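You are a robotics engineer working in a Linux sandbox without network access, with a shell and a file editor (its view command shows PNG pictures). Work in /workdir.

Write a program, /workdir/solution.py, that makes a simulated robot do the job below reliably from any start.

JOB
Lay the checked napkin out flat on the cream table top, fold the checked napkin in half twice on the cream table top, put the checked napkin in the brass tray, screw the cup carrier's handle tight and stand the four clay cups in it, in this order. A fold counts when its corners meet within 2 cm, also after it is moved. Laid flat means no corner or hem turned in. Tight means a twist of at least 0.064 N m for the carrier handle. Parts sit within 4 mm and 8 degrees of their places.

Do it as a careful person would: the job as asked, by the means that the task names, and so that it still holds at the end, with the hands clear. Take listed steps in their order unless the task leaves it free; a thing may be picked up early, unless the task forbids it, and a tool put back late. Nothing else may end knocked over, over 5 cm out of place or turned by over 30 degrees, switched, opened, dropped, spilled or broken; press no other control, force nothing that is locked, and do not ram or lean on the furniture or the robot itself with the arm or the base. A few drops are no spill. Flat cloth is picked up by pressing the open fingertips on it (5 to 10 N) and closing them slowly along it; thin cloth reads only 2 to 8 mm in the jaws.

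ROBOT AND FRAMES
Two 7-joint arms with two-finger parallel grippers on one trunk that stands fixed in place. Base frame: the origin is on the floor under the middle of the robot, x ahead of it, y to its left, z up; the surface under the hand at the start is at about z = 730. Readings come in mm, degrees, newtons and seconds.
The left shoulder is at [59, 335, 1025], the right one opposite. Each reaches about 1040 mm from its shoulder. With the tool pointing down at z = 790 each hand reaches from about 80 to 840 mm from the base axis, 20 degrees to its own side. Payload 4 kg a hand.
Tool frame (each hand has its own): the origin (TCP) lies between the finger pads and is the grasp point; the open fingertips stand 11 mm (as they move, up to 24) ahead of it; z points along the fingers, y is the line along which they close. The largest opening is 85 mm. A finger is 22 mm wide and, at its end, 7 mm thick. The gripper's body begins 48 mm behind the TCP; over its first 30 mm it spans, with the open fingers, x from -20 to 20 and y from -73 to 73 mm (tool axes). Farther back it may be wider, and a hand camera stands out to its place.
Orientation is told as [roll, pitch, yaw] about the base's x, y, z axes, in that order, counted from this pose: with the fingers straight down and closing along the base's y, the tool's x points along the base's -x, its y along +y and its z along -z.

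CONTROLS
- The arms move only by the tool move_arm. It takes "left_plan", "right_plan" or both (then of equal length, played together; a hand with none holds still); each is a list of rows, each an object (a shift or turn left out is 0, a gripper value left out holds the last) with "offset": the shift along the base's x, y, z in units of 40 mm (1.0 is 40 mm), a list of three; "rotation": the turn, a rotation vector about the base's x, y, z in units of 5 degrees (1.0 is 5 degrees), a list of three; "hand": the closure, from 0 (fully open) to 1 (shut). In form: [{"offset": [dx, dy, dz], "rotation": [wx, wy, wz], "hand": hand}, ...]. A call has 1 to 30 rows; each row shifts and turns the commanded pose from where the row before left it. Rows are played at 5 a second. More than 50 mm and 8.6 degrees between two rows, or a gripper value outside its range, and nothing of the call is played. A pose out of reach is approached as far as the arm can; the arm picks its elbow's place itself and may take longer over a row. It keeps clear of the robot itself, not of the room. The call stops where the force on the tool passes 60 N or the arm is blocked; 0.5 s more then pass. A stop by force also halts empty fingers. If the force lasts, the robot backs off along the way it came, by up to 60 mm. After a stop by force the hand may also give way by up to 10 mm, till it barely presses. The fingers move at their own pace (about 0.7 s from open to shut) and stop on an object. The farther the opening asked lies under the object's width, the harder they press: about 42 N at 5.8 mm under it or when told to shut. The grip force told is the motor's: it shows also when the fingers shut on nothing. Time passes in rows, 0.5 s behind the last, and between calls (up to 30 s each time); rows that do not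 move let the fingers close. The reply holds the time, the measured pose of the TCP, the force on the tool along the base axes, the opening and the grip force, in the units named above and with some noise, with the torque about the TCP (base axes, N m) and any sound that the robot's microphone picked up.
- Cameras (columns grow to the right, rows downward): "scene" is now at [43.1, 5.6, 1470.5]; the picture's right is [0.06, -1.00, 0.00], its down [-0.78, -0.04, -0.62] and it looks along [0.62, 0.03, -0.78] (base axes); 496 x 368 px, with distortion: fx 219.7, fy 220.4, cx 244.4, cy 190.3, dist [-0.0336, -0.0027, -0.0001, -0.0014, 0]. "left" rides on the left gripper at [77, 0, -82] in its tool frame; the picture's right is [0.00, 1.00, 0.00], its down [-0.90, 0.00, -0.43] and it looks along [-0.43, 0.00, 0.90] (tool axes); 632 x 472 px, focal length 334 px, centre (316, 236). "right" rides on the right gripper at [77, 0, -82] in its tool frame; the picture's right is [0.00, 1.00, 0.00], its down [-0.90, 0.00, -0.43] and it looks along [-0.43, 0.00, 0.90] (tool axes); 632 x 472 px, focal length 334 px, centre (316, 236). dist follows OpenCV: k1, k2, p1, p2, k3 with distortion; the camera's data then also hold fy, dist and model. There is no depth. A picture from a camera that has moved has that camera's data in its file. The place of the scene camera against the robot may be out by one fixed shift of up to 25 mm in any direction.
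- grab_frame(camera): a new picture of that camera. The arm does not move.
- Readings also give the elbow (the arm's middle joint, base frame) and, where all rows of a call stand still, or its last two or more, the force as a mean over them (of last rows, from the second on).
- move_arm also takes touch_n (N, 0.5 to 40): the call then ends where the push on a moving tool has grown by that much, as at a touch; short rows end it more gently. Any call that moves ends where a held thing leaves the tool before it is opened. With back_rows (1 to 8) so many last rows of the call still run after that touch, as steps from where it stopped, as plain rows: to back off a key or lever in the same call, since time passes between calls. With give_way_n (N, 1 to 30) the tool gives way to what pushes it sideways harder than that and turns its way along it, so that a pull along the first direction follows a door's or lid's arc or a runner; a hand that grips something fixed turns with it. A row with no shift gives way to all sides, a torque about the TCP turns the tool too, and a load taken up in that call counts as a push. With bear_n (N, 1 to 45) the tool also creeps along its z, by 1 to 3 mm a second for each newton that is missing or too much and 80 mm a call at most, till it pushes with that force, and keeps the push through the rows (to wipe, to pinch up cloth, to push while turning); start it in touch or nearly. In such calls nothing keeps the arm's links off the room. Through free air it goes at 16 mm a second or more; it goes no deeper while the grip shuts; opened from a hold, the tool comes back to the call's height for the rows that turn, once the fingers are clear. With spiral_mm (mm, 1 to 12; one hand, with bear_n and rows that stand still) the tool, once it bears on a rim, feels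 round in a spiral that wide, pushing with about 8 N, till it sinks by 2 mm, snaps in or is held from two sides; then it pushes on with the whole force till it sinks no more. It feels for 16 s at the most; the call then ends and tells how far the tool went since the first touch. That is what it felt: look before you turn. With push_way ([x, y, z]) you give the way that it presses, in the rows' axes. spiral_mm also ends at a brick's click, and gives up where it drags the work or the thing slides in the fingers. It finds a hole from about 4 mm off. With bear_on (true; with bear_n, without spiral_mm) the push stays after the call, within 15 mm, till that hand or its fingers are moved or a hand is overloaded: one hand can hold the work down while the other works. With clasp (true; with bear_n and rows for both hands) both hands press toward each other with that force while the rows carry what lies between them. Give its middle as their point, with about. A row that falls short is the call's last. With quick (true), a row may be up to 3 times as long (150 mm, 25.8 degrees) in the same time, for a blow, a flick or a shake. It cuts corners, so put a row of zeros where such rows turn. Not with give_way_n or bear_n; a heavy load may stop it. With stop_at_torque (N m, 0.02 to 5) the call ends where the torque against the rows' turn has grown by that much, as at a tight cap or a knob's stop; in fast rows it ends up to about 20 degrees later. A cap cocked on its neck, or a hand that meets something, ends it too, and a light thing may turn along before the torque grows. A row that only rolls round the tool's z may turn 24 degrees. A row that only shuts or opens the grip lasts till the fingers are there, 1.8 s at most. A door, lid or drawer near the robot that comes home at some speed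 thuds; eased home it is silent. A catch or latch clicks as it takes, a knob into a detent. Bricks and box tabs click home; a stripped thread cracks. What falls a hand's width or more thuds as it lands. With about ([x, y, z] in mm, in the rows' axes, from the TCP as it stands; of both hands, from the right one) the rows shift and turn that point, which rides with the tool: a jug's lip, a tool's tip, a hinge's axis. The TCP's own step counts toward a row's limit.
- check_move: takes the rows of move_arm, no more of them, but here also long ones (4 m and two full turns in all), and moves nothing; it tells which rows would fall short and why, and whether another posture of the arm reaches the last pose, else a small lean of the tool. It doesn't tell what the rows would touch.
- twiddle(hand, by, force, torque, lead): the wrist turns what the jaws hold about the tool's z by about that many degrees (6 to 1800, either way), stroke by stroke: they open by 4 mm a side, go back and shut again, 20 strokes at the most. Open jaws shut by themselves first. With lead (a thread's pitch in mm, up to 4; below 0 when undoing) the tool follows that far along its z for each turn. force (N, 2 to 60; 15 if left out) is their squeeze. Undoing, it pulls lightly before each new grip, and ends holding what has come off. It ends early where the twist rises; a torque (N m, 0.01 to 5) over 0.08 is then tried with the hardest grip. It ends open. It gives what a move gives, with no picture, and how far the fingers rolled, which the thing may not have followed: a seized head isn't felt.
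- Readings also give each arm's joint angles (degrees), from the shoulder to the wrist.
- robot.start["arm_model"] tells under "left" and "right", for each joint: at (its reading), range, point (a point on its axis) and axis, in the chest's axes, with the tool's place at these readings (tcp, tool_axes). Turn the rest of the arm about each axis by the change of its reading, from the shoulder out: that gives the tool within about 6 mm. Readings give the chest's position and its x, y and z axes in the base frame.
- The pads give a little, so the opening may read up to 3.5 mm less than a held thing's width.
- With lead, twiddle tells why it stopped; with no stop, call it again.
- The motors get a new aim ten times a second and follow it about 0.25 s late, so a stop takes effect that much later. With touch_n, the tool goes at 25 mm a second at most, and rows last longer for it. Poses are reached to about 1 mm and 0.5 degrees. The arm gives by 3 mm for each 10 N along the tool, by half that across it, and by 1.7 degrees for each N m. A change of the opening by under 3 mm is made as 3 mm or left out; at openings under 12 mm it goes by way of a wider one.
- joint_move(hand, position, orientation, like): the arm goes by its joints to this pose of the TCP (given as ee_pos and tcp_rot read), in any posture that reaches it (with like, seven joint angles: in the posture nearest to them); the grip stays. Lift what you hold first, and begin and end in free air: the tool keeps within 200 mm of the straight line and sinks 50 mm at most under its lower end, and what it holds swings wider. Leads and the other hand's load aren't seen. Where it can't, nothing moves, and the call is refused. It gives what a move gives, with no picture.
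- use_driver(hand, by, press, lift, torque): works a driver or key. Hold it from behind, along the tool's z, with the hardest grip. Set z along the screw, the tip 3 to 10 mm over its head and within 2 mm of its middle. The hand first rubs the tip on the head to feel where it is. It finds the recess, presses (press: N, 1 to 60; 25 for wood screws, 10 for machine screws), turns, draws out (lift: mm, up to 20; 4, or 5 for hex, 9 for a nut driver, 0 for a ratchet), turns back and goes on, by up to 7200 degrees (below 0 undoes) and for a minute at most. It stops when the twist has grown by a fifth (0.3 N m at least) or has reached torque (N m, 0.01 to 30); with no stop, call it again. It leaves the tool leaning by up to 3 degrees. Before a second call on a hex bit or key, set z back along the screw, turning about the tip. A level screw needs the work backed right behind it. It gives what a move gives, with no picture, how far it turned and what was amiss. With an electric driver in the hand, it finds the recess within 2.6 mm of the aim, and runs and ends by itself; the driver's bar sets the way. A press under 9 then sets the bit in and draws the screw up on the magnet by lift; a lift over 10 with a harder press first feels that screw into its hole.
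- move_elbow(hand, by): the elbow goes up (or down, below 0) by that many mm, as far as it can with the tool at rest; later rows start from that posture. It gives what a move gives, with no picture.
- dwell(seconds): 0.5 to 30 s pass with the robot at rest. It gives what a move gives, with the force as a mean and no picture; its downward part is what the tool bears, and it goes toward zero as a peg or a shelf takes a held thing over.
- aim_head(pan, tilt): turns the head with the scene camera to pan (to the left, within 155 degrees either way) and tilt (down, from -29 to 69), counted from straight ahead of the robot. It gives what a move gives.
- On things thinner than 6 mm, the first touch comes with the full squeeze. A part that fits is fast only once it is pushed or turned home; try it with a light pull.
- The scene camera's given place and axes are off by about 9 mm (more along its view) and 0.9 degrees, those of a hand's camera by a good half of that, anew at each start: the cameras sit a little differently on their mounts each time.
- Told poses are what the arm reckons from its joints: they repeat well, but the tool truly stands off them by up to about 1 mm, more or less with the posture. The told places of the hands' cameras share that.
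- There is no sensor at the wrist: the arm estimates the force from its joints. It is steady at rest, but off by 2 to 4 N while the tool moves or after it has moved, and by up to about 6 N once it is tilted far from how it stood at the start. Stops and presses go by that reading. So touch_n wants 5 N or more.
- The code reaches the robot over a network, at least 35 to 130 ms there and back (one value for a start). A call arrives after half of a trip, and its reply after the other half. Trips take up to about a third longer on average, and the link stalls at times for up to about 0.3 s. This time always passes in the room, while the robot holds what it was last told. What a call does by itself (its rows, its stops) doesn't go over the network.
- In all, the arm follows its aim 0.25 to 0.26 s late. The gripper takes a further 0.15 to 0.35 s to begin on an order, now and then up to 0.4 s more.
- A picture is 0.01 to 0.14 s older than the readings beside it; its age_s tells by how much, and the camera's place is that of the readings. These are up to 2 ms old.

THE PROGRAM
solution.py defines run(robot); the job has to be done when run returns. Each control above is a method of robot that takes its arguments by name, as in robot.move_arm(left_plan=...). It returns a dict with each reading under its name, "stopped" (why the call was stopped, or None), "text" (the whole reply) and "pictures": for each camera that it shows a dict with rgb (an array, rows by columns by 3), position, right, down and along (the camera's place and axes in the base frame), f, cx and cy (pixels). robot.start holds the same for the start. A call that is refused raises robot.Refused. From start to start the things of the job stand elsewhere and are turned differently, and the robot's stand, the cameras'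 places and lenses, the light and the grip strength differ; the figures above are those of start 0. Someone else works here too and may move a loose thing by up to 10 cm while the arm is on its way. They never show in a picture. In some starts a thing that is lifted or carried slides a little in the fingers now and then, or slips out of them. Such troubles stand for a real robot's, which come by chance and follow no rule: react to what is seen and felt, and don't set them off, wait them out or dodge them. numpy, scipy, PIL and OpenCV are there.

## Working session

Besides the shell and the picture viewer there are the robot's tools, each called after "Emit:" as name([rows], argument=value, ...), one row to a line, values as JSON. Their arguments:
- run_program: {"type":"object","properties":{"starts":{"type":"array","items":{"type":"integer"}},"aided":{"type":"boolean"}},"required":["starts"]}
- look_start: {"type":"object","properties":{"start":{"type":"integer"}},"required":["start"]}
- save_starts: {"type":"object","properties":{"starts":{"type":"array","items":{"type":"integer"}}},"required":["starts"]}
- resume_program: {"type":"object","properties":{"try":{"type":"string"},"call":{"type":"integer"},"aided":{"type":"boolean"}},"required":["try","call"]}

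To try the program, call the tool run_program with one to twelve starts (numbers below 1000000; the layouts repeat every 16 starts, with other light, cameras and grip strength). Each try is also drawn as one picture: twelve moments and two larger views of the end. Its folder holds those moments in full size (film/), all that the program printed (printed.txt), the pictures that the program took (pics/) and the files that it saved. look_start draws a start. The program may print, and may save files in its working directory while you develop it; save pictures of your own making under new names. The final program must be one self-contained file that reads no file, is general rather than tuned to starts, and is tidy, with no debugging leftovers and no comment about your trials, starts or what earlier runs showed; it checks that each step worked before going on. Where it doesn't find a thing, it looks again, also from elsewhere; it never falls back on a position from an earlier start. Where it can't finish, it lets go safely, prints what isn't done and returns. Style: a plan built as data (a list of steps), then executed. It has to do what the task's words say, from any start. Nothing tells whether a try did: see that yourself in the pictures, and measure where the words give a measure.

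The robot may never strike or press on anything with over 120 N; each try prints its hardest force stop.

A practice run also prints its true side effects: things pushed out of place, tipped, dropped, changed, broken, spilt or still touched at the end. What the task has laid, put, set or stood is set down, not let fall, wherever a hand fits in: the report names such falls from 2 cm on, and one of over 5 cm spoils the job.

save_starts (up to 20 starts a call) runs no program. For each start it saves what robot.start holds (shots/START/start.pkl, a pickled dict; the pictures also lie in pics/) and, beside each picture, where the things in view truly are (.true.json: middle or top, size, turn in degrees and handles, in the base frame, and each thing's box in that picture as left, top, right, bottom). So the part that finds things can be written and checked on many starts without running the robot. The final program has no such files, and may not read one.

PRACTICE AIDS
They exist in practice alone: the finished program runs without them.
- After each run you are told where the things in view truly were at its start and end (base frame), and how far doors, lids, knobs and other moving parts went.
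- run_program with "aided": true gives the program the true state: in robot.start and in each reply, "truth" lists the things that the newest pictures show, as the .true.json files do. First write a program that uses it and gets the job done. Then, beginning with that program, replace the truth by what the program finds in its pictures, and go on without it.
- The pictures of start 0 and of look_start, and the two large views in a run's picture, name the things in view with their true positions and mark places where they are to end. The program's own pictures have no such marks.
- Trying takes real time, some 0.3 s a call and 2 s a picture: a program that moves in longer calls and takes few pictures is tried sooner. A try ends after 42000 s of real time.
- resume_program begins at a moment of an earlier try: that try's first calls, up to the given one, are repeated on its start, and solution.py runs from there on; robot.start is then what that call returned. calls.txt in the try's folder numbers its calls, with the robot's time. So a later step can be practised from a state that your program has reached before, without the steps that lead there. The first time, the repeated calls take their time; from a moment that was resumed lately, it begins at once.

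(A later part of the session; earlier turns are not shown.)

```bash
cd /workdir; cat src/find.py
```

```text
from sight import *

# --- The things of the job (mm) ---
TABLE_Z, TABLE_HALF = 730.0, np.array([320.0, 480.0])
NAPKIN_SIDE = 334.0
STRIPE_PERIOD, STRIPE_OFF_MIDDLE = 29.8, 4.25   # the middle stripe misses the napkin's middle
CORNER_ROUNDING = 3.3                           # the outline cuts a corner of the cloth by this much
TRAY_SIDE, TRAY_RIM, TRAY_FLOOR = 245.0, 22.0, 4.0
CARRIER_HALF, CARRIER_TOP, HOLE_OUT, HOLE_RADIUS = 80.0, 32.0, 60.7, 23.4
CUP_RADIUS, CUP_FOOT_RADIUS, CUP_HEIGHT, CUP_SEAT = 28.5, 19.0, 64.0, 9.0
HANDLE_HEIGHT, HANDLE_RADIUS, KNOB_MIDDLE, STEM_RADIUS, FOOT_HEIGHT = 127.0, 13.5, 112.0, 3.3, 13.5

# Outlines from the foot up, as (height, radius).
CUP_SHAPE = np.array([(0, CUP_FOOT_RADIUS), (CUP_HEIGHT, CUP_RADIUS)])
HANDLE_SHAPE = np.array([(0, 12.3), (FOOT_HEIGHT, 12.3), (FOOT_HEIGHT + 1, STEM_RADIUS), (94, STEM_RADIUS),
                         (99, HANDLE_RADIUS), (HANDLE_HEIGHT, HANDLE_RADIUS)])


class Look(View):
    """A hand camera's view with its colours told apart, relative to the table's own colour."""

    def __init__(self, picture, mount, pose, width, table_tint=None):
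        super().__init__(picture, mount)
        hand = np.zeros(self.rgb.shape[:2], np.uint8)
        for block in hand_corners(pose, width)[:7]:
            cv2.fillConvexPoly(hand, cv2.convexHull(self.project(block).astype(np.int32)), 1)
        self.seen = np.float32(cv2.dilate(hand, disc(3)) == 0)
        logs = np.log(cv2.GaussianBlur(self.rgb, (0, 0), 0.7) + 4)
        self.green = np.ascontiguousarray(logs[..., 1])
        tint = logs[..., :2] - logs[..., 1:]
        if table_tint is None:
            pale = (np.abs(tint).max(2) < 0.5) & (self.green > np.percentile(self.green, 60)) & (self.seen > 0)
            table_tint = np.median(tint[:len(pale) // 2][pale[:len(pale) // 2]], axis=0)
        self.table_tint = table_tint
        reddish, yellowish = (tint - table_tint).transpose(2, 0, 1)
        self.tinted = np.float32(np.abs(reddish) + np.abs(yellowish))
        self.pale = self.green - self.tinted
        lit = logs[..., 0] > np.percentile(logs[..., 0][self.tinted <= max(self.tinted.min(), 0.15)], 70) - 1.0
        self.red = np.float32(reddish - yellowish) * lit * self.seen
        self.brass = np.float32(yellowish - reddish > 0.3) * self.seen
        self.brown = np.float32((reddish > 0.2) & (self.red < 0.7)) * self.seen * (1 - self.brass)


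def disc(radius):
    return cv2.getStructuringElement(cv2.MORPH_ELLIPSE, (2 * radius + 1,) * 2)


def circle(count):
    return np.array([heading(angle) for angle in np.arange(count) * 360 / count])


class Ground:
    """A level plane round a point, as a map of 1 mm squares: columns along x, rows along y."""

    def __init__(self, centre, reach, z):
        self.origin = np.round(centre[:2]) - reach
        x, y = np.meshgrid(*(np.arange(2 * r) for r in np.broadcast_to(reach, 2)))
        self.points = np.dstack([x + self.origin[0], y + self.origin[1], np.full(x.shape, z)])

    def draw(self, look, image):
        return sample(image, look.project(self.points), 0)

    def place(self, column_row):
        return at_height(np.asarray(column_row) + self.origin, TABLE_Z)

    def before_leaflet(self, table):
        """Leaves out the leaflet, which has pictures of the very things."""
        return (self.points[..., 0] < table[0] + 125) | (self.points[..., 1] < table[1] - 20)

    def within(self, table, margin=0.0):
        return (np.abs(self.points[..., :2] - table[:2]) < TABLE_HALF + margin).all(2)


def largest_outline(mask):
    outlines = cv2.findContours(np.uint8(mask), cv2.RETR_EXTERNAL, cv2.CHAIN_APPROX_NONE)[0]
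    return max(outlines, key=cv2.contourArea)[:, 0] if outlines else None


def edge_score(look, image, points, higher, contrast, worst=-1):
    """How well outlines (..., points, 3) lie on edges, up to 1; hidden points count 0."""
    rise = sample(image, look.project(points + higher)) - sample(image, look.project(points - higher))
    return (np.clip(np.nan_to_num(rise) / contrast, worst, 1) * sample(look.seen, look.project(points), 0)).mean(-1)


def fit_place(look, image, outline, guess, contrast):
    """Fits a thing's place; outline(place) gives its edge points and the way to their brighter side."""
    def pixels(place):
        points, higher, along = outline(place)
        return edge_pixels(look, points, along, higher)

    image = np.where(look.seen > 0, image, np.float32("nan"))
    return fit_edges(image, pixels, guess, np.full(len(guess), 5.0), contrast, (4, 2))


def find_table(look):
    """The table's middle, from its near right corner."""
    ground = Ground(look.position, 420, TABLE_Z)
    tinted, light, seen, brass = (ground.draw(look, image) for image in (look.tinted, look.green, look.seen, look.brass))
    cream = (tinted < 0.25) & (light > np.percentile(look.green, 80) - 0.7)
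    shares = []
    for axis, length in ((1, 320), (0, 160)):
        def inside(image, mm=4):
            return np.roll(image, -mm, axis)

        step = np.maximum((inside(tinted, -4) - inside(tinted)) / 0.12, (inside(light) - inside(light, -4)) / 0.4)
        edge = np.clip(step, 0, 1) * inside(cream) * inside(cream, 9) * inside(seen * (1 - brass), -4)
        shares.append(cv2.blur(np.float32(edge), (5, length) if axis else (length, 5),
                               anchor=(2, 0) if axis else (0, 2), borderType=cv2.BORDER_CONSTANT))
    score = shares[0] * shares[1]
    row, column = np.unravel_index(score.argmax(), score.shape)
    return ground.place(np.array([column, row]) + TABLE_HALF) if score.max() > 0.3 else None


def find_tray(look, table):
    """The tray's middle and yaw."""
    ground = Ground(table, TABLE_HALF.astype(int) + 25, TABLE_Z + TRAY_RIM)
    brass = np.uint8(ground.draw(look, look.brass) > 0.5)
    outline = largest_outline(cv2.morphologyEx(cv2.morphologyEx(brass, cv2.MORPH_CLOSE, disc(3)),
                                               cv2.MORPH_OPEN, disc(2)))
    if outline is None:
        return None
    middle, sides, yaw = cv2.minAreaRect(outline)
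    if np.abs(np.array(sides) - TRAY_SIDE).max() > 9:
        return None
    return ground.place(middle), wrap(yaw, 90)


def carrier_outline(place):
    """Edges of the carrier's top plate; the plate is lighter than its holes, the table lighter still."""
    rim = circle(20)
    out = circle(4)
    side = np.cross(UP, out)
    steps = np.linspace(-60, 60, 10)[:, None, None]
    points = np.vstack([(HOLE_OUT * circle(8)[1::2, None] + HOLE_RADIUS * rim).reshape(-1, 3),
                        (CARRIER_HALF * out + steps * side).reshape(-1, 3)])
    higher = np.vstack([np.tile(rim, (4, 1)), np.tile(out, (len(steps), 1))])
    turn = Rotation.from_euler("z", place[2], degrees=True)
    higher = turn.apply(higher)
    return turn.apply(points) + at_height(place, TABLE_Z + CARRIER_TOP), higher, np.cross(UP, higher)


def find_carrier(look, table):
    """The carrier's middle and yaw."""
    ground = Ground(table, TABLE_HALF.astype(int) + 25, TABLE_Z + CARRIER_TOP)
    brown = ground.draw(look, look.brown) * (ground.points[..., 0] < table[0] + 110)
    filled = cv2.blur(np.float32(brown), (130, 130))
    if filled.max() < 0.7:
        return None
    spots = ground.points[::3, ::3][filled[::3, ::3] > filled.max() - 0.1] * [1, 1, 0]
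    best = (-1, None)
    for yaw in range(-45, 45, 3):
        points, higher, _ = carrier_outline([0, 0, yaw])
        scores = edge_score(look, look.green, spots[:, None] + points, 4 * higher, 0.4)
        best = max(best, (scores.max(), [*spots[scores.argmax(), :2], yaw]))
    place, share = fit_place(look, look.green, carrier_outline, best[1], 0.12)
    in_view = sample(look.seen, look.project(carrier_outline(place)[0]), 0).mean()
    return (at_height(place, TABLE_Z), place[2]) if share > 0.4 and in_view > 0.9 else None


def follow_carrier(look, carrier):
    """The carrier's middle and yaw, if it still stands about there."""
    place, share = fit_place(look, look.green, carrier_outline, [*carrier[0][:2], carrier[1]], 0.12)
    return (at_height(place, TABLE_Z), place[2]) if share > 0.25 and apart(place, carrier[0]) < 8 else None


def cup_score(look, feet, step=2.2, contrast=0.5):
    """How well upright cups with their feet at these points (..., 3) fit the picture: the rim's
    inner edge on the camera's side, its outer edge on the far side."""
    feet = np.asarray(feet, float)[..., None, :]
    away = (feet - look.position) * [1, 1, 0] + 1e-6
    away = away / np.linalg.norm(away, axis=-1, keepdims=True)
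    rim = circle(32)
    ways = rim[:, :1] * away + rim[:, 1:2] * np.cross(UP, away)
    radii = np.where(rim[:, :1] > -0.1, CUP_RADIUS - 0.6, CUP_RADIUS - 3.3)
    return edge_score(look, look.pale, feet + CUP_HEIGHT * UP + radii * ways, step * ways, contrast, 0)


def hole_filled(look, hole):
    """Whether a cup stands in that hole of the carrier; None if the picture does not tell."""
    ways = circle(24)
    empty = edge_score(look, look.green, at_height(hole, TABLE_Z + CARRIER_TOP) + HOLE_RADIUS * ways, 2.2 * ways, 0.4, 0)
    filled = cup_score(look, hole + np.mgrid[-3:4, -3:4, :1].reshape(3, -1).T).max()
    return bool(filled > empty) if max(filled, empty) > 0.6 and abs(filled - empty) > 0.12 else None


def follow_cup(look, foot):
    """The foot of the upright cup, if it stands about there."""
    spots = foot + np.mgrid[-8:8.1:0.5, -8:8.1:0.5, :1].reshape(3, -1).T
    scores = cup_score(look, spots, 1.2, 2.5)
    found = spots[scores >= 0.97 * scores.max()].mean(0)
    return found if cup_score(look, found) > 0.5 and apart(found, foot) < 7 else None


def find_cups(look, table, lift=0.0):
    """The feet of the upright cups that stand that high over the table, the clearest first."""
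    ground = Ground(table, TABLE_HALF.astype(int), TABLE_Z + lift + CUP_HEIGHT)
    brown = ground.draw(look, look.brown) * ground.before_leaflet(table)
    spots = ground.points[::2, ::2][cv2.blur(np.float32(brown), (37, 37))[::2, ::2] > 0.85] - CUP_HEIGHT * UP
    scores = cup_score(look, spots) if len(spots) else np.zeros(1)
    cups = []
    while scores.max() > 0.8:
        spot = spots[scores.argmax()]
        scores[np.linalg.norm(spots - spot, axis=1) < 50] = -1
        cups.append(follow_cup(look, spot))
    return [cup for cup in cups if cup is not None]


def handle_outline(look, foot):
    """Edges of the upright handle's brass foot and stem, and of its knob."""
    away = unit(at_height(foot - look.position, 0))
    across = np.cross(UP, away)
    arc = circle(24)
    arc = arc[(arc[:, 0] > -0.3) & (np.abs(arc[:, 1]) > 0.4)]
    ways = arc[:, :1] * away + arc[:, 1:2] * across
    radii = np.r_[np.full(5, STEM_RADIUS), np.full(4, HANDLE_RADIUS - 0.5)][:, None]
    heights = np.r_[np.linspace(25, 60, 5), np.linspace(105, 118, 4)][:, None]
    points = [12.3 * ways + FOOT_HEIGHT * UP] + [sign * radii * across + heights * UP for sign in (1, -1)]
    higher = [ways] + [np.tile(sign * across, (len(radii), 1)) for sign in (1, -1)]
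    along = [np.cross(UP, ways), np.tile(UP, (2 * len(radii), 1))]
    return foot + np.vstack(points), np.vstack(higher), np.vstack(along)


def find_handle(look, table):
    """The foot of the handle that stands loose on the table."""
    ground = Ground(table, TABLE_HALF.astype(int), TABLE_Z + FOOT_HEIGHT / 2)
    brass = np.float32(ground.draw(look, look.brass))
    scores = cv2.blur(brass, (15, 15)) - 2 * cv2.blur(brass, (61, 61))
    spots = ground.points[scores > 0.25] * [1, 1, 0] + TABLE_Z * UP
    if not len(spots):
        return None
    foot = spots[:, None] + 9 * circle(12) + FOOT_HEIGHT / 2 * UP
    knob = spots[:, None] + 9 * circle(12) + KNOB_MIDDLE * UP
    stem = spots[:, None] + np.linspace(20, 90, 12)[:, None] * UP
    scores = (sample(look.brass, look.project(foot), 0) + sample(look.brown, look.project(knob), 0)
              + sample(np.maximum(look.brass, look.brown), look.project(stem), 0)).mean(1)
    if scores.max() < 2.2:
        return None
    guess = spots[scores > scores.max() - 0.1].mean(0)[:2]
    place, share = fit_place(look, -look.tinted, lambda p: handle_outline(look, at_height(p, TABLE_Z)), guess, 0.15)
    return at_height(place, TABLE_Z) if share > 0.4 else None


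def shows_foot(look, foot):
    """Whether the handle's brass foot is at that point."""
    return sample(look.brass, look.project(foot + 9 * circle(24) + FOOT_HEIGHT * UP), 0).mean() > 0.4


def shows_table(look, point, radius):
    """Whether a good part of the level circle round the point shows the bare table."""
    bare = look.seen * (look.tinted < 0.15) * (look.green > np.median(look.green) - 0.3)
    return sample(np.float32(bare), look.project(point + radius * circle(24)), 0).mean() > 0.4


def find_lying(look, table, shape, known):
    """The middle of a thing of that shape that lies on its side, and the azimuth from its foot to its top.
    `known` holds the points of each thing that is not meant."""
    free = look.seen.copy()
    for points in known:
        cv2.fillConvexPoly(free, cv2.convexHull(look.project(points).astype(np.int32)), 0)
    ground = Ground(table, TABLE_HALF.astype(int), TABLE_Z + shape[[0, -1], 1].mean())
    coloured = np.float32(ground.draw(look, (2 * np.maximum(look.brown, look.brass) - 1) * free) * ground.before_leaflet(table))
    outline = np.vstack([shape, shape[::-1] * [1, -1]]) - [shape[-1, 0] / 2, 0]

    def best_match(image, yaws):
        matches = []
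        for yaw in yaws:
            corners = np.int32(outline @ [heading(yaw)[:2], heading(yaw + 90)[:2]] * 16 + 80 * 16)
            inside = cv2.fillPoly(np.zeros((161, 161), np.float32), [corners], 1, shift=4)
            around = cv2.dilate(inside, disc(7)) - inside
            scores = cv2.filter2D(image, -1, (inside / inside.sum() - around / around.sum()) / 2, borderType=cv2.BORDER_CONSTANT)
            matches.append((scores.max(), np.unravel_index(scores.argmax(), scores.shape)[::-1], yaw))
        return max(matches)

    _, (column, row), yaw = best_match(coloured, range(0, 360, 10))
    left, top = max(column - 90, 0), max(row - 90, 0)
    score, (column, row), yaw = best_match(coloured[top:row + 90, left:column + 90], range(yaw - 8, yaw + 9))
    return (ground.place([left + column, top + row]), yaw) if score > 0.45 else None


@dataclass
class Corner:
    tip: np.ndarray
    inward: np.ndarray
    angle: float
    square: float       # 1 where the weave runs along the edges of a right angle, -1 across them


class Napkin:
    """The napkin's outline as seen from above."""

    def __init__(self, ground, red, outline):
        self.mask = cv2.fillPoly(np.zeros(red.shape, np.uint8), [outline], 1)
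        self.ground = ground
        self.spread = cv2.contourArea(outline) / NAPKIN_SIDE ** 2
        self.middle = ground.place(np.argwhere(self.mask).mean(0)[::-1])
        self.outline = self.even_steps(outline + ground.origin)
        slope = cv2.Sobel(red, cv2.CV_32F, 1, 0) + 1j * cv2.Sobel(red, cv2.CV_32F, 0, 1)
        self.weave = slope ** 4 / (np.abs(slope) ** 2 + 1e-6) * cv2.erode(self.mask, disc(4))

    @staticmethod
    def even_steps(outline):
        """The outline in steps of 1 mm, anticlockwise."""
        if cv2.contourArea(np.float32(outline), oriented=True) < 0:
            outline = outline[::-1]
        loop = gaussian_filter1d(outline.astype(float), 1.5, axis=0, mode="wrap")
        loop = np.vstack([loop, loop[:1]])
        way = np.r_[0, np.cumsum(np.linalg.norm(np.diff(loop, axis=0), axis=1))]
        steps = np.arange(int(way[-1]))
        return np.c_[np.interp(steps, way, loop[:, 0]), np.interp(steps, way, loop[:, 1]), np.full(len(steps), TABLE_Z)]

    def corners(self):
        """Where the outline sticks out."""
        def along(mm):
            return np.roll(self.outline, -mm, axis=0)

        ahead, back = along(22) - self.outline, along(-22) - self.outline
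        angles = np.degrees(np.arctan2(np.cross(ahead, back)[:, 2], (ahead * back).sum(1))) % 360
        corners = []
        for i in np.flatnonzero((angles == minimum_filter1d(angles, 37, mode="wrap")) & (angles < 140)):
            ahead, back = (unit(along(26 * way)[i] - along(5 * way)[i]) for way in (1, -1))
            inward = unit(ahead + back)
            near = np.linalg.norm(self.ground.points - self.outline[i] - 24 * inward, axis=2) < 26
            weave = self.weave[near].sum() / (np.abs(self.weave[near]).sum() + 1e-6)
            square = -np.real(weave * np.exp(-4j * np.radians(azimuth(inward))))
            corners.append(Corner(self.outline[i] - inward, inward, np.degrees(np.arccos(ahead @ back)), square))
        return corners

    def quadrangle(self):
        """The four points where straight lines through the outline's sides meet, anticlockwise."""
        box = self.box()
        lines = []
        for start, end in zip(box, np.roll(box, -1, axis=0)):
            along = unit(end - start)
            share = (self.outline - start) @ along / apart(start, end)
            depth = (self.outline - start) @ np.cross(UP, along)
            side = self.outline[(np.abs(share - 0.5) < 0.42) & (depth < 50)]
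            if len(side) < 20:
                return box
            x, y, *point = cv2.fitLine(np.float32(side[:, :2]), cv2.DIST_HUBER, 0, 0.01, 0.01).ravel()
            lines.append([-y, x, np.dot([-y, x], point)])
        pairs = np.stack([np.roll(lines, 1, axis=0), lines], axis=1)
        return np.array([at_height(np.linalg.solve(pair[:, :2], pair[:, 2]), TABLE_Z) for pair in pairs])

    def four_corners(self):
        """Where the outline reaches farthest toward each corner of its quadrangle."""
        ways = [unit(corner - self.middle) for corner in self.quadrangle()]
        return [Corner(self.outline[np.argmax(self.outline @ way)], -way, 90.0, 1.0) for way in ways]

    def box(self):
        """The smallest rectangle round the outline, anticlockwise from the near right corner."""
        middle, sides, yaw = cv2.minAreaRect(np.float32(self.outline[:, :2]))
        if abs(wrap(yaw, 180)) > 45:
            sides = sides[::-1]
        return rectangle(at_height(middle, TABLE_Z), wrap(yaw, 90), *sides)

    def blunt(self):
        """How far the outline stays away from each corner of its quadrangle."""
        return np.linalg.norm(self.quadrangle()[:, None] - self.outline, axis=2).min(1)


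def rectangle(middle, yaw, length, width):
    """Its corners, anticlockwise from the near right one."""
    signs = np.array([[-1, -1], [1, -1], [1, 1], [-1, 1]])
    return middle + signs @ [length / 2 * heading(yaw), width / 2 * heading(yaw + 90)]


def side_lengths(corners):
    return np.linalg.norm(corners - np.roll(corners, -1, axis=0), axis=1)


def to_stripe(look, point, way, band=12.0):
    """How far it is from the point, along the way, to the middle of the nearest white stripe."""
    steps = np.arange(-30, 30) + 0.5
    pixels = look.project(point + 2 * UP + steps[:, None] * way + np.linspace(-band, band, 24)[:, None, None] * np.cross(UP, way))
    profile = sample(look.red, pixels, 0).sum(0) / (sample(look.seen, pixels, 0).sum(0) + 1e-3)
    wave = (profile.mean() - profile) @ np.exp(2j * np.pi * steps / STRIPE_PERIOD)
    return float(np.angle(wave) * STRIPE_PERIOD / (2 * np.pi))


def find_edge(look, point, outward):
    """Where the cloth ends, from the point outward, and the way along that edge (anticlockwise)."""
    along, depths = np.cross(UP, outward), np.arange(-10, 40, 0.25)
    patch = point + 1.5 * UP + np.arange(-29.5, 30)[:, None, None] * along + depths[:, None] * outward
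    red = sample(look.red, look.project(patch), 0)
    ends = np.where(red > np.percentile(red, 90) / 2, depths, depths[0]).max(1)
    before, after = np.percentile(ends.reshape(2, -1), 65, axis=1)
    if not depths[0] < min(before, after) <= max(before, after) < depths[-1] or abs(after - before) > 8:
        raise Trouble("the napkin's edge is not where it was seen")
    return point + (before + after) / 2 * outward, unit(30 * along + (after - before) * outward)


def wider_margin(look, corners):
    """1 if the stripes leave the wider margin at the cloth's far edge, -1 if at its near edge."""
    near_right, far_right, far_left, near_left = corners
    margins = 0.0
    for share in (0.55, 0.7, 0.85):
        near, far = near_right + share * (near_left - near_right), far_right + share * (far_left - far_right)
        way = unit(far - near)
        margins += to_stripe(look, far - 48 * way, -way) - to_stripe(look, near + 48 * way, way)
    return np.sign(margins)


def cloth_middle(look, corners, inset):
    """Where the cloth is halved between its near and far edge, that far inside its left edge
    (or its right one, below 0). Counting by the stripes leaves wrinkles out of account."""
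    near, far = corners[[3, 2]] if inset > 0 else corners[:2]
    way, beyond = unit(far - near), wider_margin(look, corners) * STRIPE_OFF_MIDDLE
    middle = (near + far) / 2 - inset * np.cross(UP, way)
    return middle + to_stripe(look, middle - beyond * way, way) * way


def has_moved(colour, before, now, place):
    """Whether, near the place, one look shows that colour where the other shows the bare table."""
    ground = Ground(place, 130, place[2])
    there = [ground.draw(look, getattr(look, colour)) > 0.7 for look in (before, now)]
    bare = [cv2.erode(np.uint8(ground.draw(look, look.seen * (look.tinted < 0.2)) > 0.5), disc(11)) for look in (before, now)]
    return (there[0] * bare[1]).sum() + (there[1] * bare[0]).sum() > 250


def find_napkin(look, table, z=TABLE_Z + 1):
    """The napkin, if all of it is in the picture."""
    ground = Ground(table, TABLE_HALF.astype(int) + 30, z)
    red = ground.draw(look, look.red)
    checks = cv2.morphologyEx(np.uint8((red > 0.6) & ground.within(table, 5)), cv2.MORPH_OPEN, disc(1))
    stripes = np.uint8((red > 0.13) & (ground.draw(look, look.tinted) < 0.5)) & cv2.dilate(checks, disc(11))
    stripes = cv2.morphologyEx(stripes, cv2.MORPH_OPEN, disc(2))
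    outline = largest_outline(cv2.morphologyEx(checks | stripes, cv2.MORPH_CLOSE, disc(8)))
    if outline is None or cv2.contourArea(outline) < 0.05 * NAPKIN_SIDE ** 2:
        return None
    napkin = Napkin(ground, red, outline)
    napkin.whole = not (cv2.dilate(napkin.mask, disc(4)) & (ground.draw(look, look.seen) < 0.5)).any()
    return napkin


def free_corner(look, table, way):
    """Where the cloth reaches farthest along the way."""
    napkin = find_napkin(look, table, TABLE_Z + 1.5)
    if napkin is None:
        raise Trouble("its free corner is not in view")
    return napkin.outline[np.argmax(napkin.outline @ way)] + CORNER_ROUNDING * way


def pair_score(first, second):
    """How much two corners of the outline look like the two ends of one hem."""
    length, way = apart(first.tip, second.tip), unit(second.tip - first.tip)
    score = 3 * min(length / NAPKIN_SIDE, 1) - max(length - NAPKIN_SIDE - 12, 0) / 15
    slants = [wrap(azimuth(first.inward) - azimuth(way)), wrap(azimuth(-way) - azimuth(second.inward))]
    side = np.sign(sum(slants))
    for corner, slant in zip((first, second), slants):
        score += 0.5 * corner.square - max(corner.angle - 95, 0) / 30 - max(75 - corner.angle, 0) / 100
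        score -= min(abs(side * slant - corner.angle / 2) / 30, 1.5)
    return score
```

```bash
cd /workdir; cat src/carrier.py src/sight.py
```

```text
from scipy.optimize import linear_sum_assignment

from cell import *

# --- The carrier, its handle and the cups ---
STUD_TOP, THREAD_START, THREAD_PITCH = 46.0, 37.0, 1.0
STROKE_YAW, STROKE, MOST_STROKES = 225.0, 130.0, 20
SEATING_TWIST, TIGHT_TWIST = 0.06, 0.15     # N m
NEAREST_CARRIER, SLANT, IMPOSSIBLE = 366.0, 41.0, -100.0


@dataclass(frozen=True)
class Grip:
    """How the left hand takes a kind of thing: the grip's height over the thing's foot, how far
    the fingertips go beyond that, the opening, the width when held, and the leans that will do."""
    height: float
    depth: float
    opening: float
    width: float
    leans: tuple

    def pose(self, foot, yaw, lean):
        pose = Pose(foot + self.height * UP, yaw, lean * heading(yaw), self.opening)
        return pose.shifted(self.depth * pose.axes()[:, 2])

    def holds(self, rig):
        return abs(rig.width(LEFT) - self.width) < 4.5


BY_STUD = Grip(CARRIER_TOP + 5, 0.0, 30.0, 6.0, (0, 6, -6))
BY_KNOB = Grip(KNOB_MIDDLE, 12.0, 50.0, 2 * HANDLE_RADIUS, (0, -6, -12, 12))
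BY_RIM = Grip(CUP_HEIGHT - 2, TCP_TO_TIP, 72.0, 2 * CUP_RADIUS - 2, (0, 6, 12, 18, 24, -6, -12, -18))


def ease(cell, pose, but):
    """How easily the left arm takes the pose. Its elbow swings out toward the wall as the wrist rolls clockwise."""
    joints = posture(LEFT, pose)
    if not joints or abs(joints[6]) > 160:
        return IMPOSSIBLE
    swivel, lift = np.radians(joints[:2])
    elbow = SHOULDER[LEFT][1] - UPPER_ARM * np.sin(lift) * np.sin(swivel) + 0.6 * joints[6]
    room = min(cell.clearance(pose, pose.width, but), cell.wall() - 78 - elbow)
    return min(room, 14) - abs(joints[6]) / 40 - np.linalg.norm(pose.lean) / 8 if room > 2 else IMPOSSIBLE


def best_yaw(cell, grip, foot, lean, but):
    """The ease of the best pose to hold a thing at that foot with that lean, and the pose."""
    poses = [grip.pose(foot, yaw, lean) for yaw in range(0, 360, 10)]
    return max(((ease(cell, pose, but), pose) for pose in poses), key=lambda option: option[0])


def plan_transfer(cell, grip, sources, targets):
    """Shares the targets out among the sources; returns the easiest pair with its two poses."""
    but = sources[0] if len(sources) == 1 else None
    picks = [[best_yaw(cell, grip, foot, lean, foot) for lean in grip.leans] for foot in sources]
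    places = [[best_yaw(cell, grip, foot, lean, but) for lean in grip.leans] for foot in targets]
    worths = np.array([[[a[0] + b[0] for a, b in zip(pick, place)] for place in places] for pick in picks])
    i, j = max(zip(*linear_sum_assignment(worths.max(2), maximize=True)), key=lambda pair: worths[pair].max())
    pick, place = (poses[worths[i, j].argmax()][1] for poses in (picks[i], places[j]))
    if worths[i, j].max() < IMPOSSIBLE / 2:
        raise Trouble(f"there is no room for the hand at {np.round(sources[i][:2]).tolist()}")
    return sources[i], targets[j], pick, place.but(width=None)


def above(pose, mm):
    return {LEFT: reachable(LEFT, pose.shifted(mm * UP))}


def take(cell, grip, foot, pose, finder):
    """Grips the thing at that foot, after a last look by the finder. Returns the pose that holds it."""
    rig = cell.rig
    cell.travel(above(pose, 70))
    found = finder(cell.look(LEFT))
    if found is None or apart(found, foot) > 9:
        raise Trouble("it does not stand where it was seen")
    pose = pose.shifted(at_height(found - foot, 0))
    rig.reach(Leg(above(pose, 45)), Leg({LEFT: pose}, speed=100), Leg({LEFT: pose.but(width=SHUT)}))
    if not grip.holds(rig):
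        let_off(cell, grip)
        raise Trouble("it is not in the jaws")
    return pose.but(width=None)


def let_off(cell, grip, rise=70):
    pose = cell.rig.pose(LEFT).but(width=grip.opening - 2)
    cell.rig.move(Leg({LEFT: pose}), Leg({LEFT: pose}, rows=2), Leg(above(pose, rise), speed=160))


def lower(cell, pose):
    """Lowers the held thing till it bears on something; returns how far above the pose that was."""
    if not cell.rig.move(Leg({LEFT: pose.shifted(-12 * UP)}, speed=25), touch_n=5):
        return -np.inf
    return cell.rig.pose(LEFT).tip[2] - pose.tip[2]


def put_back(cell, grip, pick):
    """Stands the thing, if it is still held, where it was taken."""
    if grip.holds(cell.rig):
        cell.travel(above(pick, 25), over=pick.tip[2] + 170)
        lower(cell, pick)
        let_off(cell, grip)


def plan_righting(cell, shape, height, middle, yaw):
    """The grip for a lying thing, that far from its foot, and the poses to pick it,
    to lay it on a free spot, to take it there at a slant and to hold it upright."""
    radius = np.interp(height, *shape.T)
    swing = 90 - np.degrees(np.arctan((shape[-1, 1] - shape[0, 1]) / shape[-1, 0]))
    grip = Grip(radius, min(radius - 8.5, 12), 2 * radius + 20, 2 * radius + 1, (0, 12, -12, 24, -24))
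    point = middle + (height - shape[-1, 0] / 2) * heading(yaw)
    worth, way, lean = max((ease(cell, grip.pose(point, yaw + 90 + 90 * way, lean), None), way, lean)
                           for way in (1, -1) for lean in grip.leans)
    options = [[grip.pose(spot, turn, lean), grip.pose(spot, turn, way * SLANT),
                grip.pose(spot + (height - radius) * UP, turn, way * (SLANT - swing))]
               for spot in (cell.at(x, y) for x in (-160, -100) for y in (-40, 30)) for turn in range(0, 360, 15)]
    worths = [sum(ease(cell, pose, None) for pose in poses) for poses in options]
    if min(worth, max(worths)) < IMPOSSIBLE / 2:
        raise Trouble("there is no room for the hand at the thing that lies on its side")
    return grip, grip.pose(point, yaw + 90 + 90 * way, lean), *options[np.argmax(worths)]


def stand_up(cell, shape, height, near):
    """Stands the thing that lies near that point on its foot; returns where."""
    rig = cell.rig
    middle, yaw = cell.search("the fallen thing", lambda look: find_lying(look, cell.table, shape, cell.things()), LEFT, near, 320)
    grip, pick, laid, slanted, upright = plan_righting(cell, shape, height, middle, yaw)
    take(cell, grip, middle, pick, lambda look: middle)
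    cell.travel(above(laid.but(width=None), 12))
    lower(cell, laid.but(width=None))
    rig.reach(Leg({LEFT: laid}), Leg({LEFT: laid}, rows=2), Leg({LEFT: slanted}), Leg({LEFT: slanted.but(width=SHUT)}))
    slanted, upright = slanted.but(width=None), upright.but(width=None)
    rig.reach(Leg(above(slanted, height + 10), speed=150), Leg(above(upright, 20)))
    if not grip.holds(rig) or abs(lower(cell, upright)) > 12:
        raise Trouble("the fallen thing does not stand on its foot")
    free = rig.pose(LEFT).but(width=grip.opening)
    rig.reach(Leg({LEFT: free}), Leg({LEFT: free}, rows=3), Leg({LEFT: free.shifted(-45 * free.axes()[:, 2])}, speed=120),
              Leg({LEFT: Pose(at_height(free.tip, CLEAR_Z), free.yaw)}))
    return at_height(upright.tip - grip.depth * upright.axes()[:, 2], TABLE_Z)


def see_carrier(cell):
    """Finds the carrier; True if its handle stands on it."""
    cell.carrier = cell.search("the carrier", lambda look: find_carrier(look, cell.table), LEFT,
                               cell.carrier[0] + [30, -70, CARRIER_TOP], 340, {RIGHT: cell.resting(RIGHT)})
    foot = cell.carrier[0] + THREAD_START * UP
    mounted = shows_foot(cell.last_look, foot)
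    cell.handle = foot if mounted else cell.handle
    return mounted


def draw_carrier(cell):
    """Slides the carrier a little where the wall or the arm's own shoulder would be too near for the hand."""
    cell.travel({LEFT: looking(LEFT, cell.at(-60, 270), 500), RIGHT: cell.resting(RIGHT)})
    cell.note_standing(cell.look(LEFT))
    mounted = see_carrier(cell)
    middle, yaw = cell.carrier
    shift = np.clip(middle, [NEAREST_CARRIER, -np.inf, 0], [np.inf, cell.wall() - WALL_ROOM + 4, np.inf]) - middle
    if np.linalg.norm(shift) < 8:
        return
    grip, foot = (BY_KNOB, cell.handle) if mounted else (BY_STUD, middle)
    _, _, pick, _ = plan_transfer(cell, grip, [foot], [foot + shift])
    pick = take(cell, grip, foot, pick, lambda look: (follow_carrier(look, cell.carrier) or [None])[0])
    cell.rig.reach(Leg({LEFT: pick.shifted(shift)}, speed=60), Leg({LEFT: pick.shifted(shift)}))
    let_off(cell, grip)
    cell.carrier = (middle + shift, yaw)
    see_carrier(cell)
    if apart(cell.carrier[0], middle + shift) > 10:
        raise Trouble("the carrier has not come along")


def see_handle(cell):
    """Finds the loose handle, and stands it up if it has fallen."""
    def note(look):
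        cell.handle = find_handle(look, cell.table)
        return [None] if cell.handle is not None else find_lying(look, cell.table, HANDLE_SHAPE, cell.things())

    near = cell.at(0, 220) if cell.handle is None else at_height(cell.handle, TABLE_Z)
    for _ in range(3):
        lying = cell.search("the handle", note, LEFT, near - [110, 0, 0], 420)[0]
        if lying is None:
            return
        near = stand_up(cell, HANDLE_SHAPE, KNOB_MIDDLE, lying)
    raise Trouble("the handle does not stay upright")


def set_handle(cell):
    """Stands the handle on the carrier's stud."""
    if see_carrier(cell):
        return
    see_handle(cell)
    foot, _, pick, place = plan_transfer(cell, BY_KNOB, [cell.handle], [cell.carrier[0] + THREAD_START * UP])
    pick = take(cell, BY_KNOB, foot, pick, lambda look: find_handle(look, cell.table))
    try:
        cell.travel(above(place, 18), over=pick.tip[2] + CUP_HEIGHT + 20)
        carrier = follow_carrier(cell.look(LEFT), cell.carrier)
        if not carrier or not BY_KNOB.holds(cell.rig):
            raise Trouble("the handle is not over the stud")
        place, cell.carrier = place.shifted(carrier[0] - cell.carrier[0]), carrier
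        cell.rig.reach(Leg(above(place, 15), rows=2))
        if lower(cell, place) > 5:
            cell.rig.call("move_arm", left_plan=[{}] * 5, bear_n=8, spiral_mm=6, push_way=[0, 0, -1])
        cell.look(LEFT)
        if abs(cell.rig.pose(LEFT).tip[2] - place.tip[2]) > 4:
            raise Trouble("the handle does not go onto the stud")
    except Trouble:
        put_back(cell, BY_KNOB, pick)
        raise
    cell.handle = at_height(cell.carrier[0] + cell.rig.pose(LEFT).tip - place.tip, TABLE_Z + THREAD_START)
    let_off(cell, BY_KNOB, 0)


def twist_borne(cell):
    """Turns the handle on a little, pressing the carrier onto the table; returns the twist that it then bears."""
    rig = cell.rig
    rig.call("move_arm", left_plan=[{"hand": 1.0}])
    loaded = rig.call("move_arm", left_plan=[{}] * 2 + [{"rotation": [0, 0, -0.3]}] * 4, bear_n=4)["left_wrist_torque"][2]
    return loaded - rig.call("move_arm", left_plan=[{"hand": closure(BY_KNOB.width + 14)}])["left_wrist_torque"][2]


def tighten(cell):
    """Turns the handle in short strokes, which keep the elbow off the wall, till it bears a good twist."""
    rig = cell.rig
    start = BY_KNOB.pose(cell.handle, STROKE_YAW, 0).but(width=BY_KNOB.width + 14)
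    if apart(rig.pose(LEFT).tip, start.tip) > 10:
        cell.travel(above(start, 50))
    for _ in range(MOST_STROKES):
        rig.reach(Leg({LEFT: start}))
        stopped = rig.call("twiddle", hand=LEFT, by=STROKE, lead=THREAD_PITCH, torque=SEATING_TWIST)["stopped"]
        if stopped and twist_borne(cell) > TIGHT_TWIST:
            return let_off(cell, BY_KNOB)
    raise Trouble("the handle does not come tight")


def holes(cell):
    middle, yaw = cell.carrier
    return [middle + HOLE_OUT * heading(yaw + angle) + CUP_SEAT * UP for angle in (45, 135, 225, 315)]


def see_cups(cell):
    """Finds all four cups upright, or else returns where one lies on its side."""
    def note(look):
        cell.carrier = follow_carrier(look, cell.carrier) or find_carrier(look, cell.table) or cell.carrier
        cell.handle = cell.carrier[0] + THREAD_START * UP
        cell.note_cups(look, [hole for hole in holes(cell) if hole_filled(look, hole)]
                       + [cup for cup in find_cups(look, cell.table) if apart(cup, cell.carrier[0]) > CARRIER_HALF + 20])
        return [None] if len(cell.cups) == 4 else find_lying(look, cell.table, CUP_SHAPE, cell.things())

    middle = at_height(np.mean(cell.cups + 2 * [cell.carrier[0]], axis=0), TABLE_Z)
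    cell.cups = []
    return cell.search("one of the cups", note, LEFT, middle, 480)[0]


def loose_cups(cell):
    return [cup for cup in cell.cups if cup[2] < TABLE_Z + 1]


def stand_cup(cell):
    """Stands one of the loose cups in one of the empty holes."""
    empty = [hole for hole in holes(cell) if all(apart(cup, hole) > 20 for cup in cell.cups)]
    foot, hole, pick, place = plan_transfer(cell, BY_RIM, loose_cups(cell), empty)
    pick = take(cell, BY_RIM, foot, pick, lambda look: follow_cup(look, foot))
    try:
        cell.travel(above(place, 36), over=pick.tip[2] + THREAD_START + HANDLE_HEIGHT + 12)
        cell.carrier = follow_carrier(cell.look(LEFT), cell.carrier) or cell.carrier
        if not BY_RIM.holds(cell.rig):
            raise Trouble("the cup has slipped out of the hand")
        planned, hole = hole, min(holes(cell), key=lambda other: apart(other, hole))
        place = place.shifted(hole - planned)
        cell.rig.reach(Leg(above(place, 33)))
        if not -8 < lower(cell, place) < 14:
            raise Trouble("the cup does not go into its hole")
    except Trouble:
        put_back(cell, BY_RIM, pick)
        raise
    let_off(cell, BY_RIM)
    cell.cups = [hole if cup is foot else cup for cup in cell.cups]


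def stand_cups(cell):
    """Goes on till a look shows all four cups in the carrier."""
    for _ in range(5):
        lying = see_cups(cell)
        if lying is not None:
            cell.cups.append(stand_up(cell, CUP_SHAPE, 44, lying))
        elif not loose_cups(cell):
            return
        while lying is None and loose_cups(cell):
            stand_cup(cell)
    raise Trouble("a cup does not stay in the carrier")
import cv2
import numpy as np
from scipy.ndimage import gaussian_filter1d, minimum_filter1d
from scipy.optimize import least_squares
from scipy.spatial.transform import Rotation

from motion import *

# --- Cameras ---


class View:
    """A picture with its camera; `mount` corrects the told place (shift and turn, camera axes)."""

    def __init__(self, picture, mount=np.zeros(6)):
        self.picture = picture
        self.rgb = np.asarray(picture["rgb"], np.float32)
        told = np.array([picture["right"], picture["down"], picture["along"]], float).T
        told = Rotation.from_matrix(told).as_matrix()
        self.position = np.array(picture["position"], float) + told @ mount[:3]
        self.axes = told @ Rotation.from_rotvec(mount[3:], degrees=True).as_matrix()
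        self.focal = np.array([picture["f"], picture.get("fy", picture["f"])])
        self.centre = np.array([picture["cx"], picture["cy"]]) - 0.5
        self.lens = picture.get("dist")

    def project(self, points):
        local = (np.asarray(points, float) - self.position) @ self.axes
        flat = local[..., :2] / np.maximum(local[..., 2:], 1e-3)
        if self.lens is not None:
            spread = np.minimum((flat ** 2).sum(-1, keepdims=True), 4)
            flat = flat * (1 + self.lens[0] * spread + self.lens[1] * spread ** 2)
        return flat * self.focal + self.centre


def sample(image, pixels, outside=np.nan):
    """The image's values at the pixels (..., 2)."""
    grid = np.asarray(pixels, np.float32).reshape(-1, pixels.shape[-2], 2)
    values = cv2.remap(image, grid, None, cv2.INTER_LINEAR, borderValue=(outside,) * 4)
    return values.reshape(pixels.shape[:-1] + image.shape[2:])


def edge_steps(image, pixels, normals, reach):
    """How far along each normal the image rises most steeply, and how steeply."""
    steps = np.arange(-reach - 1, reach + 1.1, 0.5)
    profile = sample(image, pixels[:, None] + steps[:, None] * normals[:, None])
    rise = np.nan_to_num(profile[:, 4:] - profile[:, :-4])
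    best = np.clip(rise.argmax(1), 1, rise.shape[1] - 2)
    before, peak, after = (rise[np.arange(len(best)), best + k] for k in (-1, 0, 1))
    fine = np.clip((after - before) / np.maximum(4 * peak - 2 * before - 2 * after, 1e-6), -1, 1)
    return steps[2:-2][best] + 0.5 * fine, peak


def fit_edges(image, outline, guess, spread, contrast, reaches=(6, 3, 2)):
    """Fits parameters so that the outline lies on the image's edges. outline(parameters) gives
    the pixels and their normals toward the higher side; spread is how far each parameter may
    stray. Returns the parameters and the share of the outline that lies on an edge."""
    fitted = np.array(guess, float)
    for reach in reaches:
        pixels, normals = outline(fitted)
        steps, rises = edge_steps(image, pixels, normals, reach)
        weights = np.clip(rises / contrast, 0, 1) ** 2
        found = pixels + steps[:, None] * normals

        def misses(parameters):
            return ((outline(parameters)[0] - found) * normals).sum(1)

        fitted = least_squares(lambda p: np.r_[weights * misses(p), (p - guess) / spread * 0.3],
                               fitted, loss="cauchy", f_scale=reach / 4, x_scale=spread, max_nfev=12).x
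    return fitted, float(np.mean((np.abs(misses(fitted)) < 1.2) & (weights > 0.5)))


def edge_pixels(view, points, along, higher):
    """Pixels of edge points, and their normals toward the side that `higher` points to."""
    pixels = view.project(points)
    tangents = view.project(points + along) - pixels
    normals = tangents[:, ::-1] * [1, -1] / np.linalg.norm(tangents, axis=1, keepdims=True)
    sides = np.sign(((view.project(points + higher) - pixels) * normals).sum(1, keepdims=True))
    return pixels, normals * sides


def open_finger_edges():
    """Points on the edges of the fully opened fingers (tool axes), with the edges' directions
    and the directions toward their brighter sides."""
    edges = [((10.9, 43.8, -22), (10.9, 43.8, 5), (0, 1, 0), 12),
             ((10.9, 49.1, -22), (10.9, 49.1, 2), (0, -1, 0), 12),
             ((10.9, 44.8, -25.8), (10.9, 48.1, -25.8), (0, 0, 1), 6),
             ((-10.85, 42.5, -16), (-10.85, 42.5, 6), (-1, 0, 0), 12),
             ((6, 42.5, 11.45), (-6, 42.5, 11.45), (0, 0, 1), 8),
             ((8, 42.5, -25.7), (-8, 42.5, -25.7), (0, 0, 1), 8)]
    rows = [np.array([point, unit(np.subtract(end, start)), brighter]) * [1, finger, 1]
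            for finger in (1, -1) for start, end, brighter, count in edges
            for point in np.linspace(start, end, count)]
    return np.array(rows).transpose(1, 0, 2)


def brightness(view):
    return np.log(cv2.GaussianBlur(view.rgb.mean(2), (0, 0), 0.8) + 8)


def find_mount(picture, pose):
    """How a hand camera truly sits, from where it sees its open fingers; None if unsure."""
    points, along, brighter = open_finger_edges() @ pose.axes().T
    points += pose.tcp()
    view = View(picture)
    image = brightness(view)
    normals = 3 * edge_pixels(view, points, along, brighter)[1]
    shifts = np.mgrid[-14:15, -14:15, -24:25:2].reshape(3, -1).T
    pixels = view.project(points - (shifts @ view.axes.T)[:, None])
    rises = np.nan_to_num(sample(image, pixels + normals) - sample(image, pixels - normals))
    guess = np.r_[shifts[np.clip(rises, -0.25, 0.25).sum(1).argmax()], 0, 0, 0]
    mount, share = fit_edges(image, lambda m: edge_pixels(View(picture, m), points, along, brighter),
                             guess, np.array([3, 3, 6, 0.4, 0.4, 0.4]), 0.15, (5, 3, 2))
    return mount if share > 0.75 else None
```

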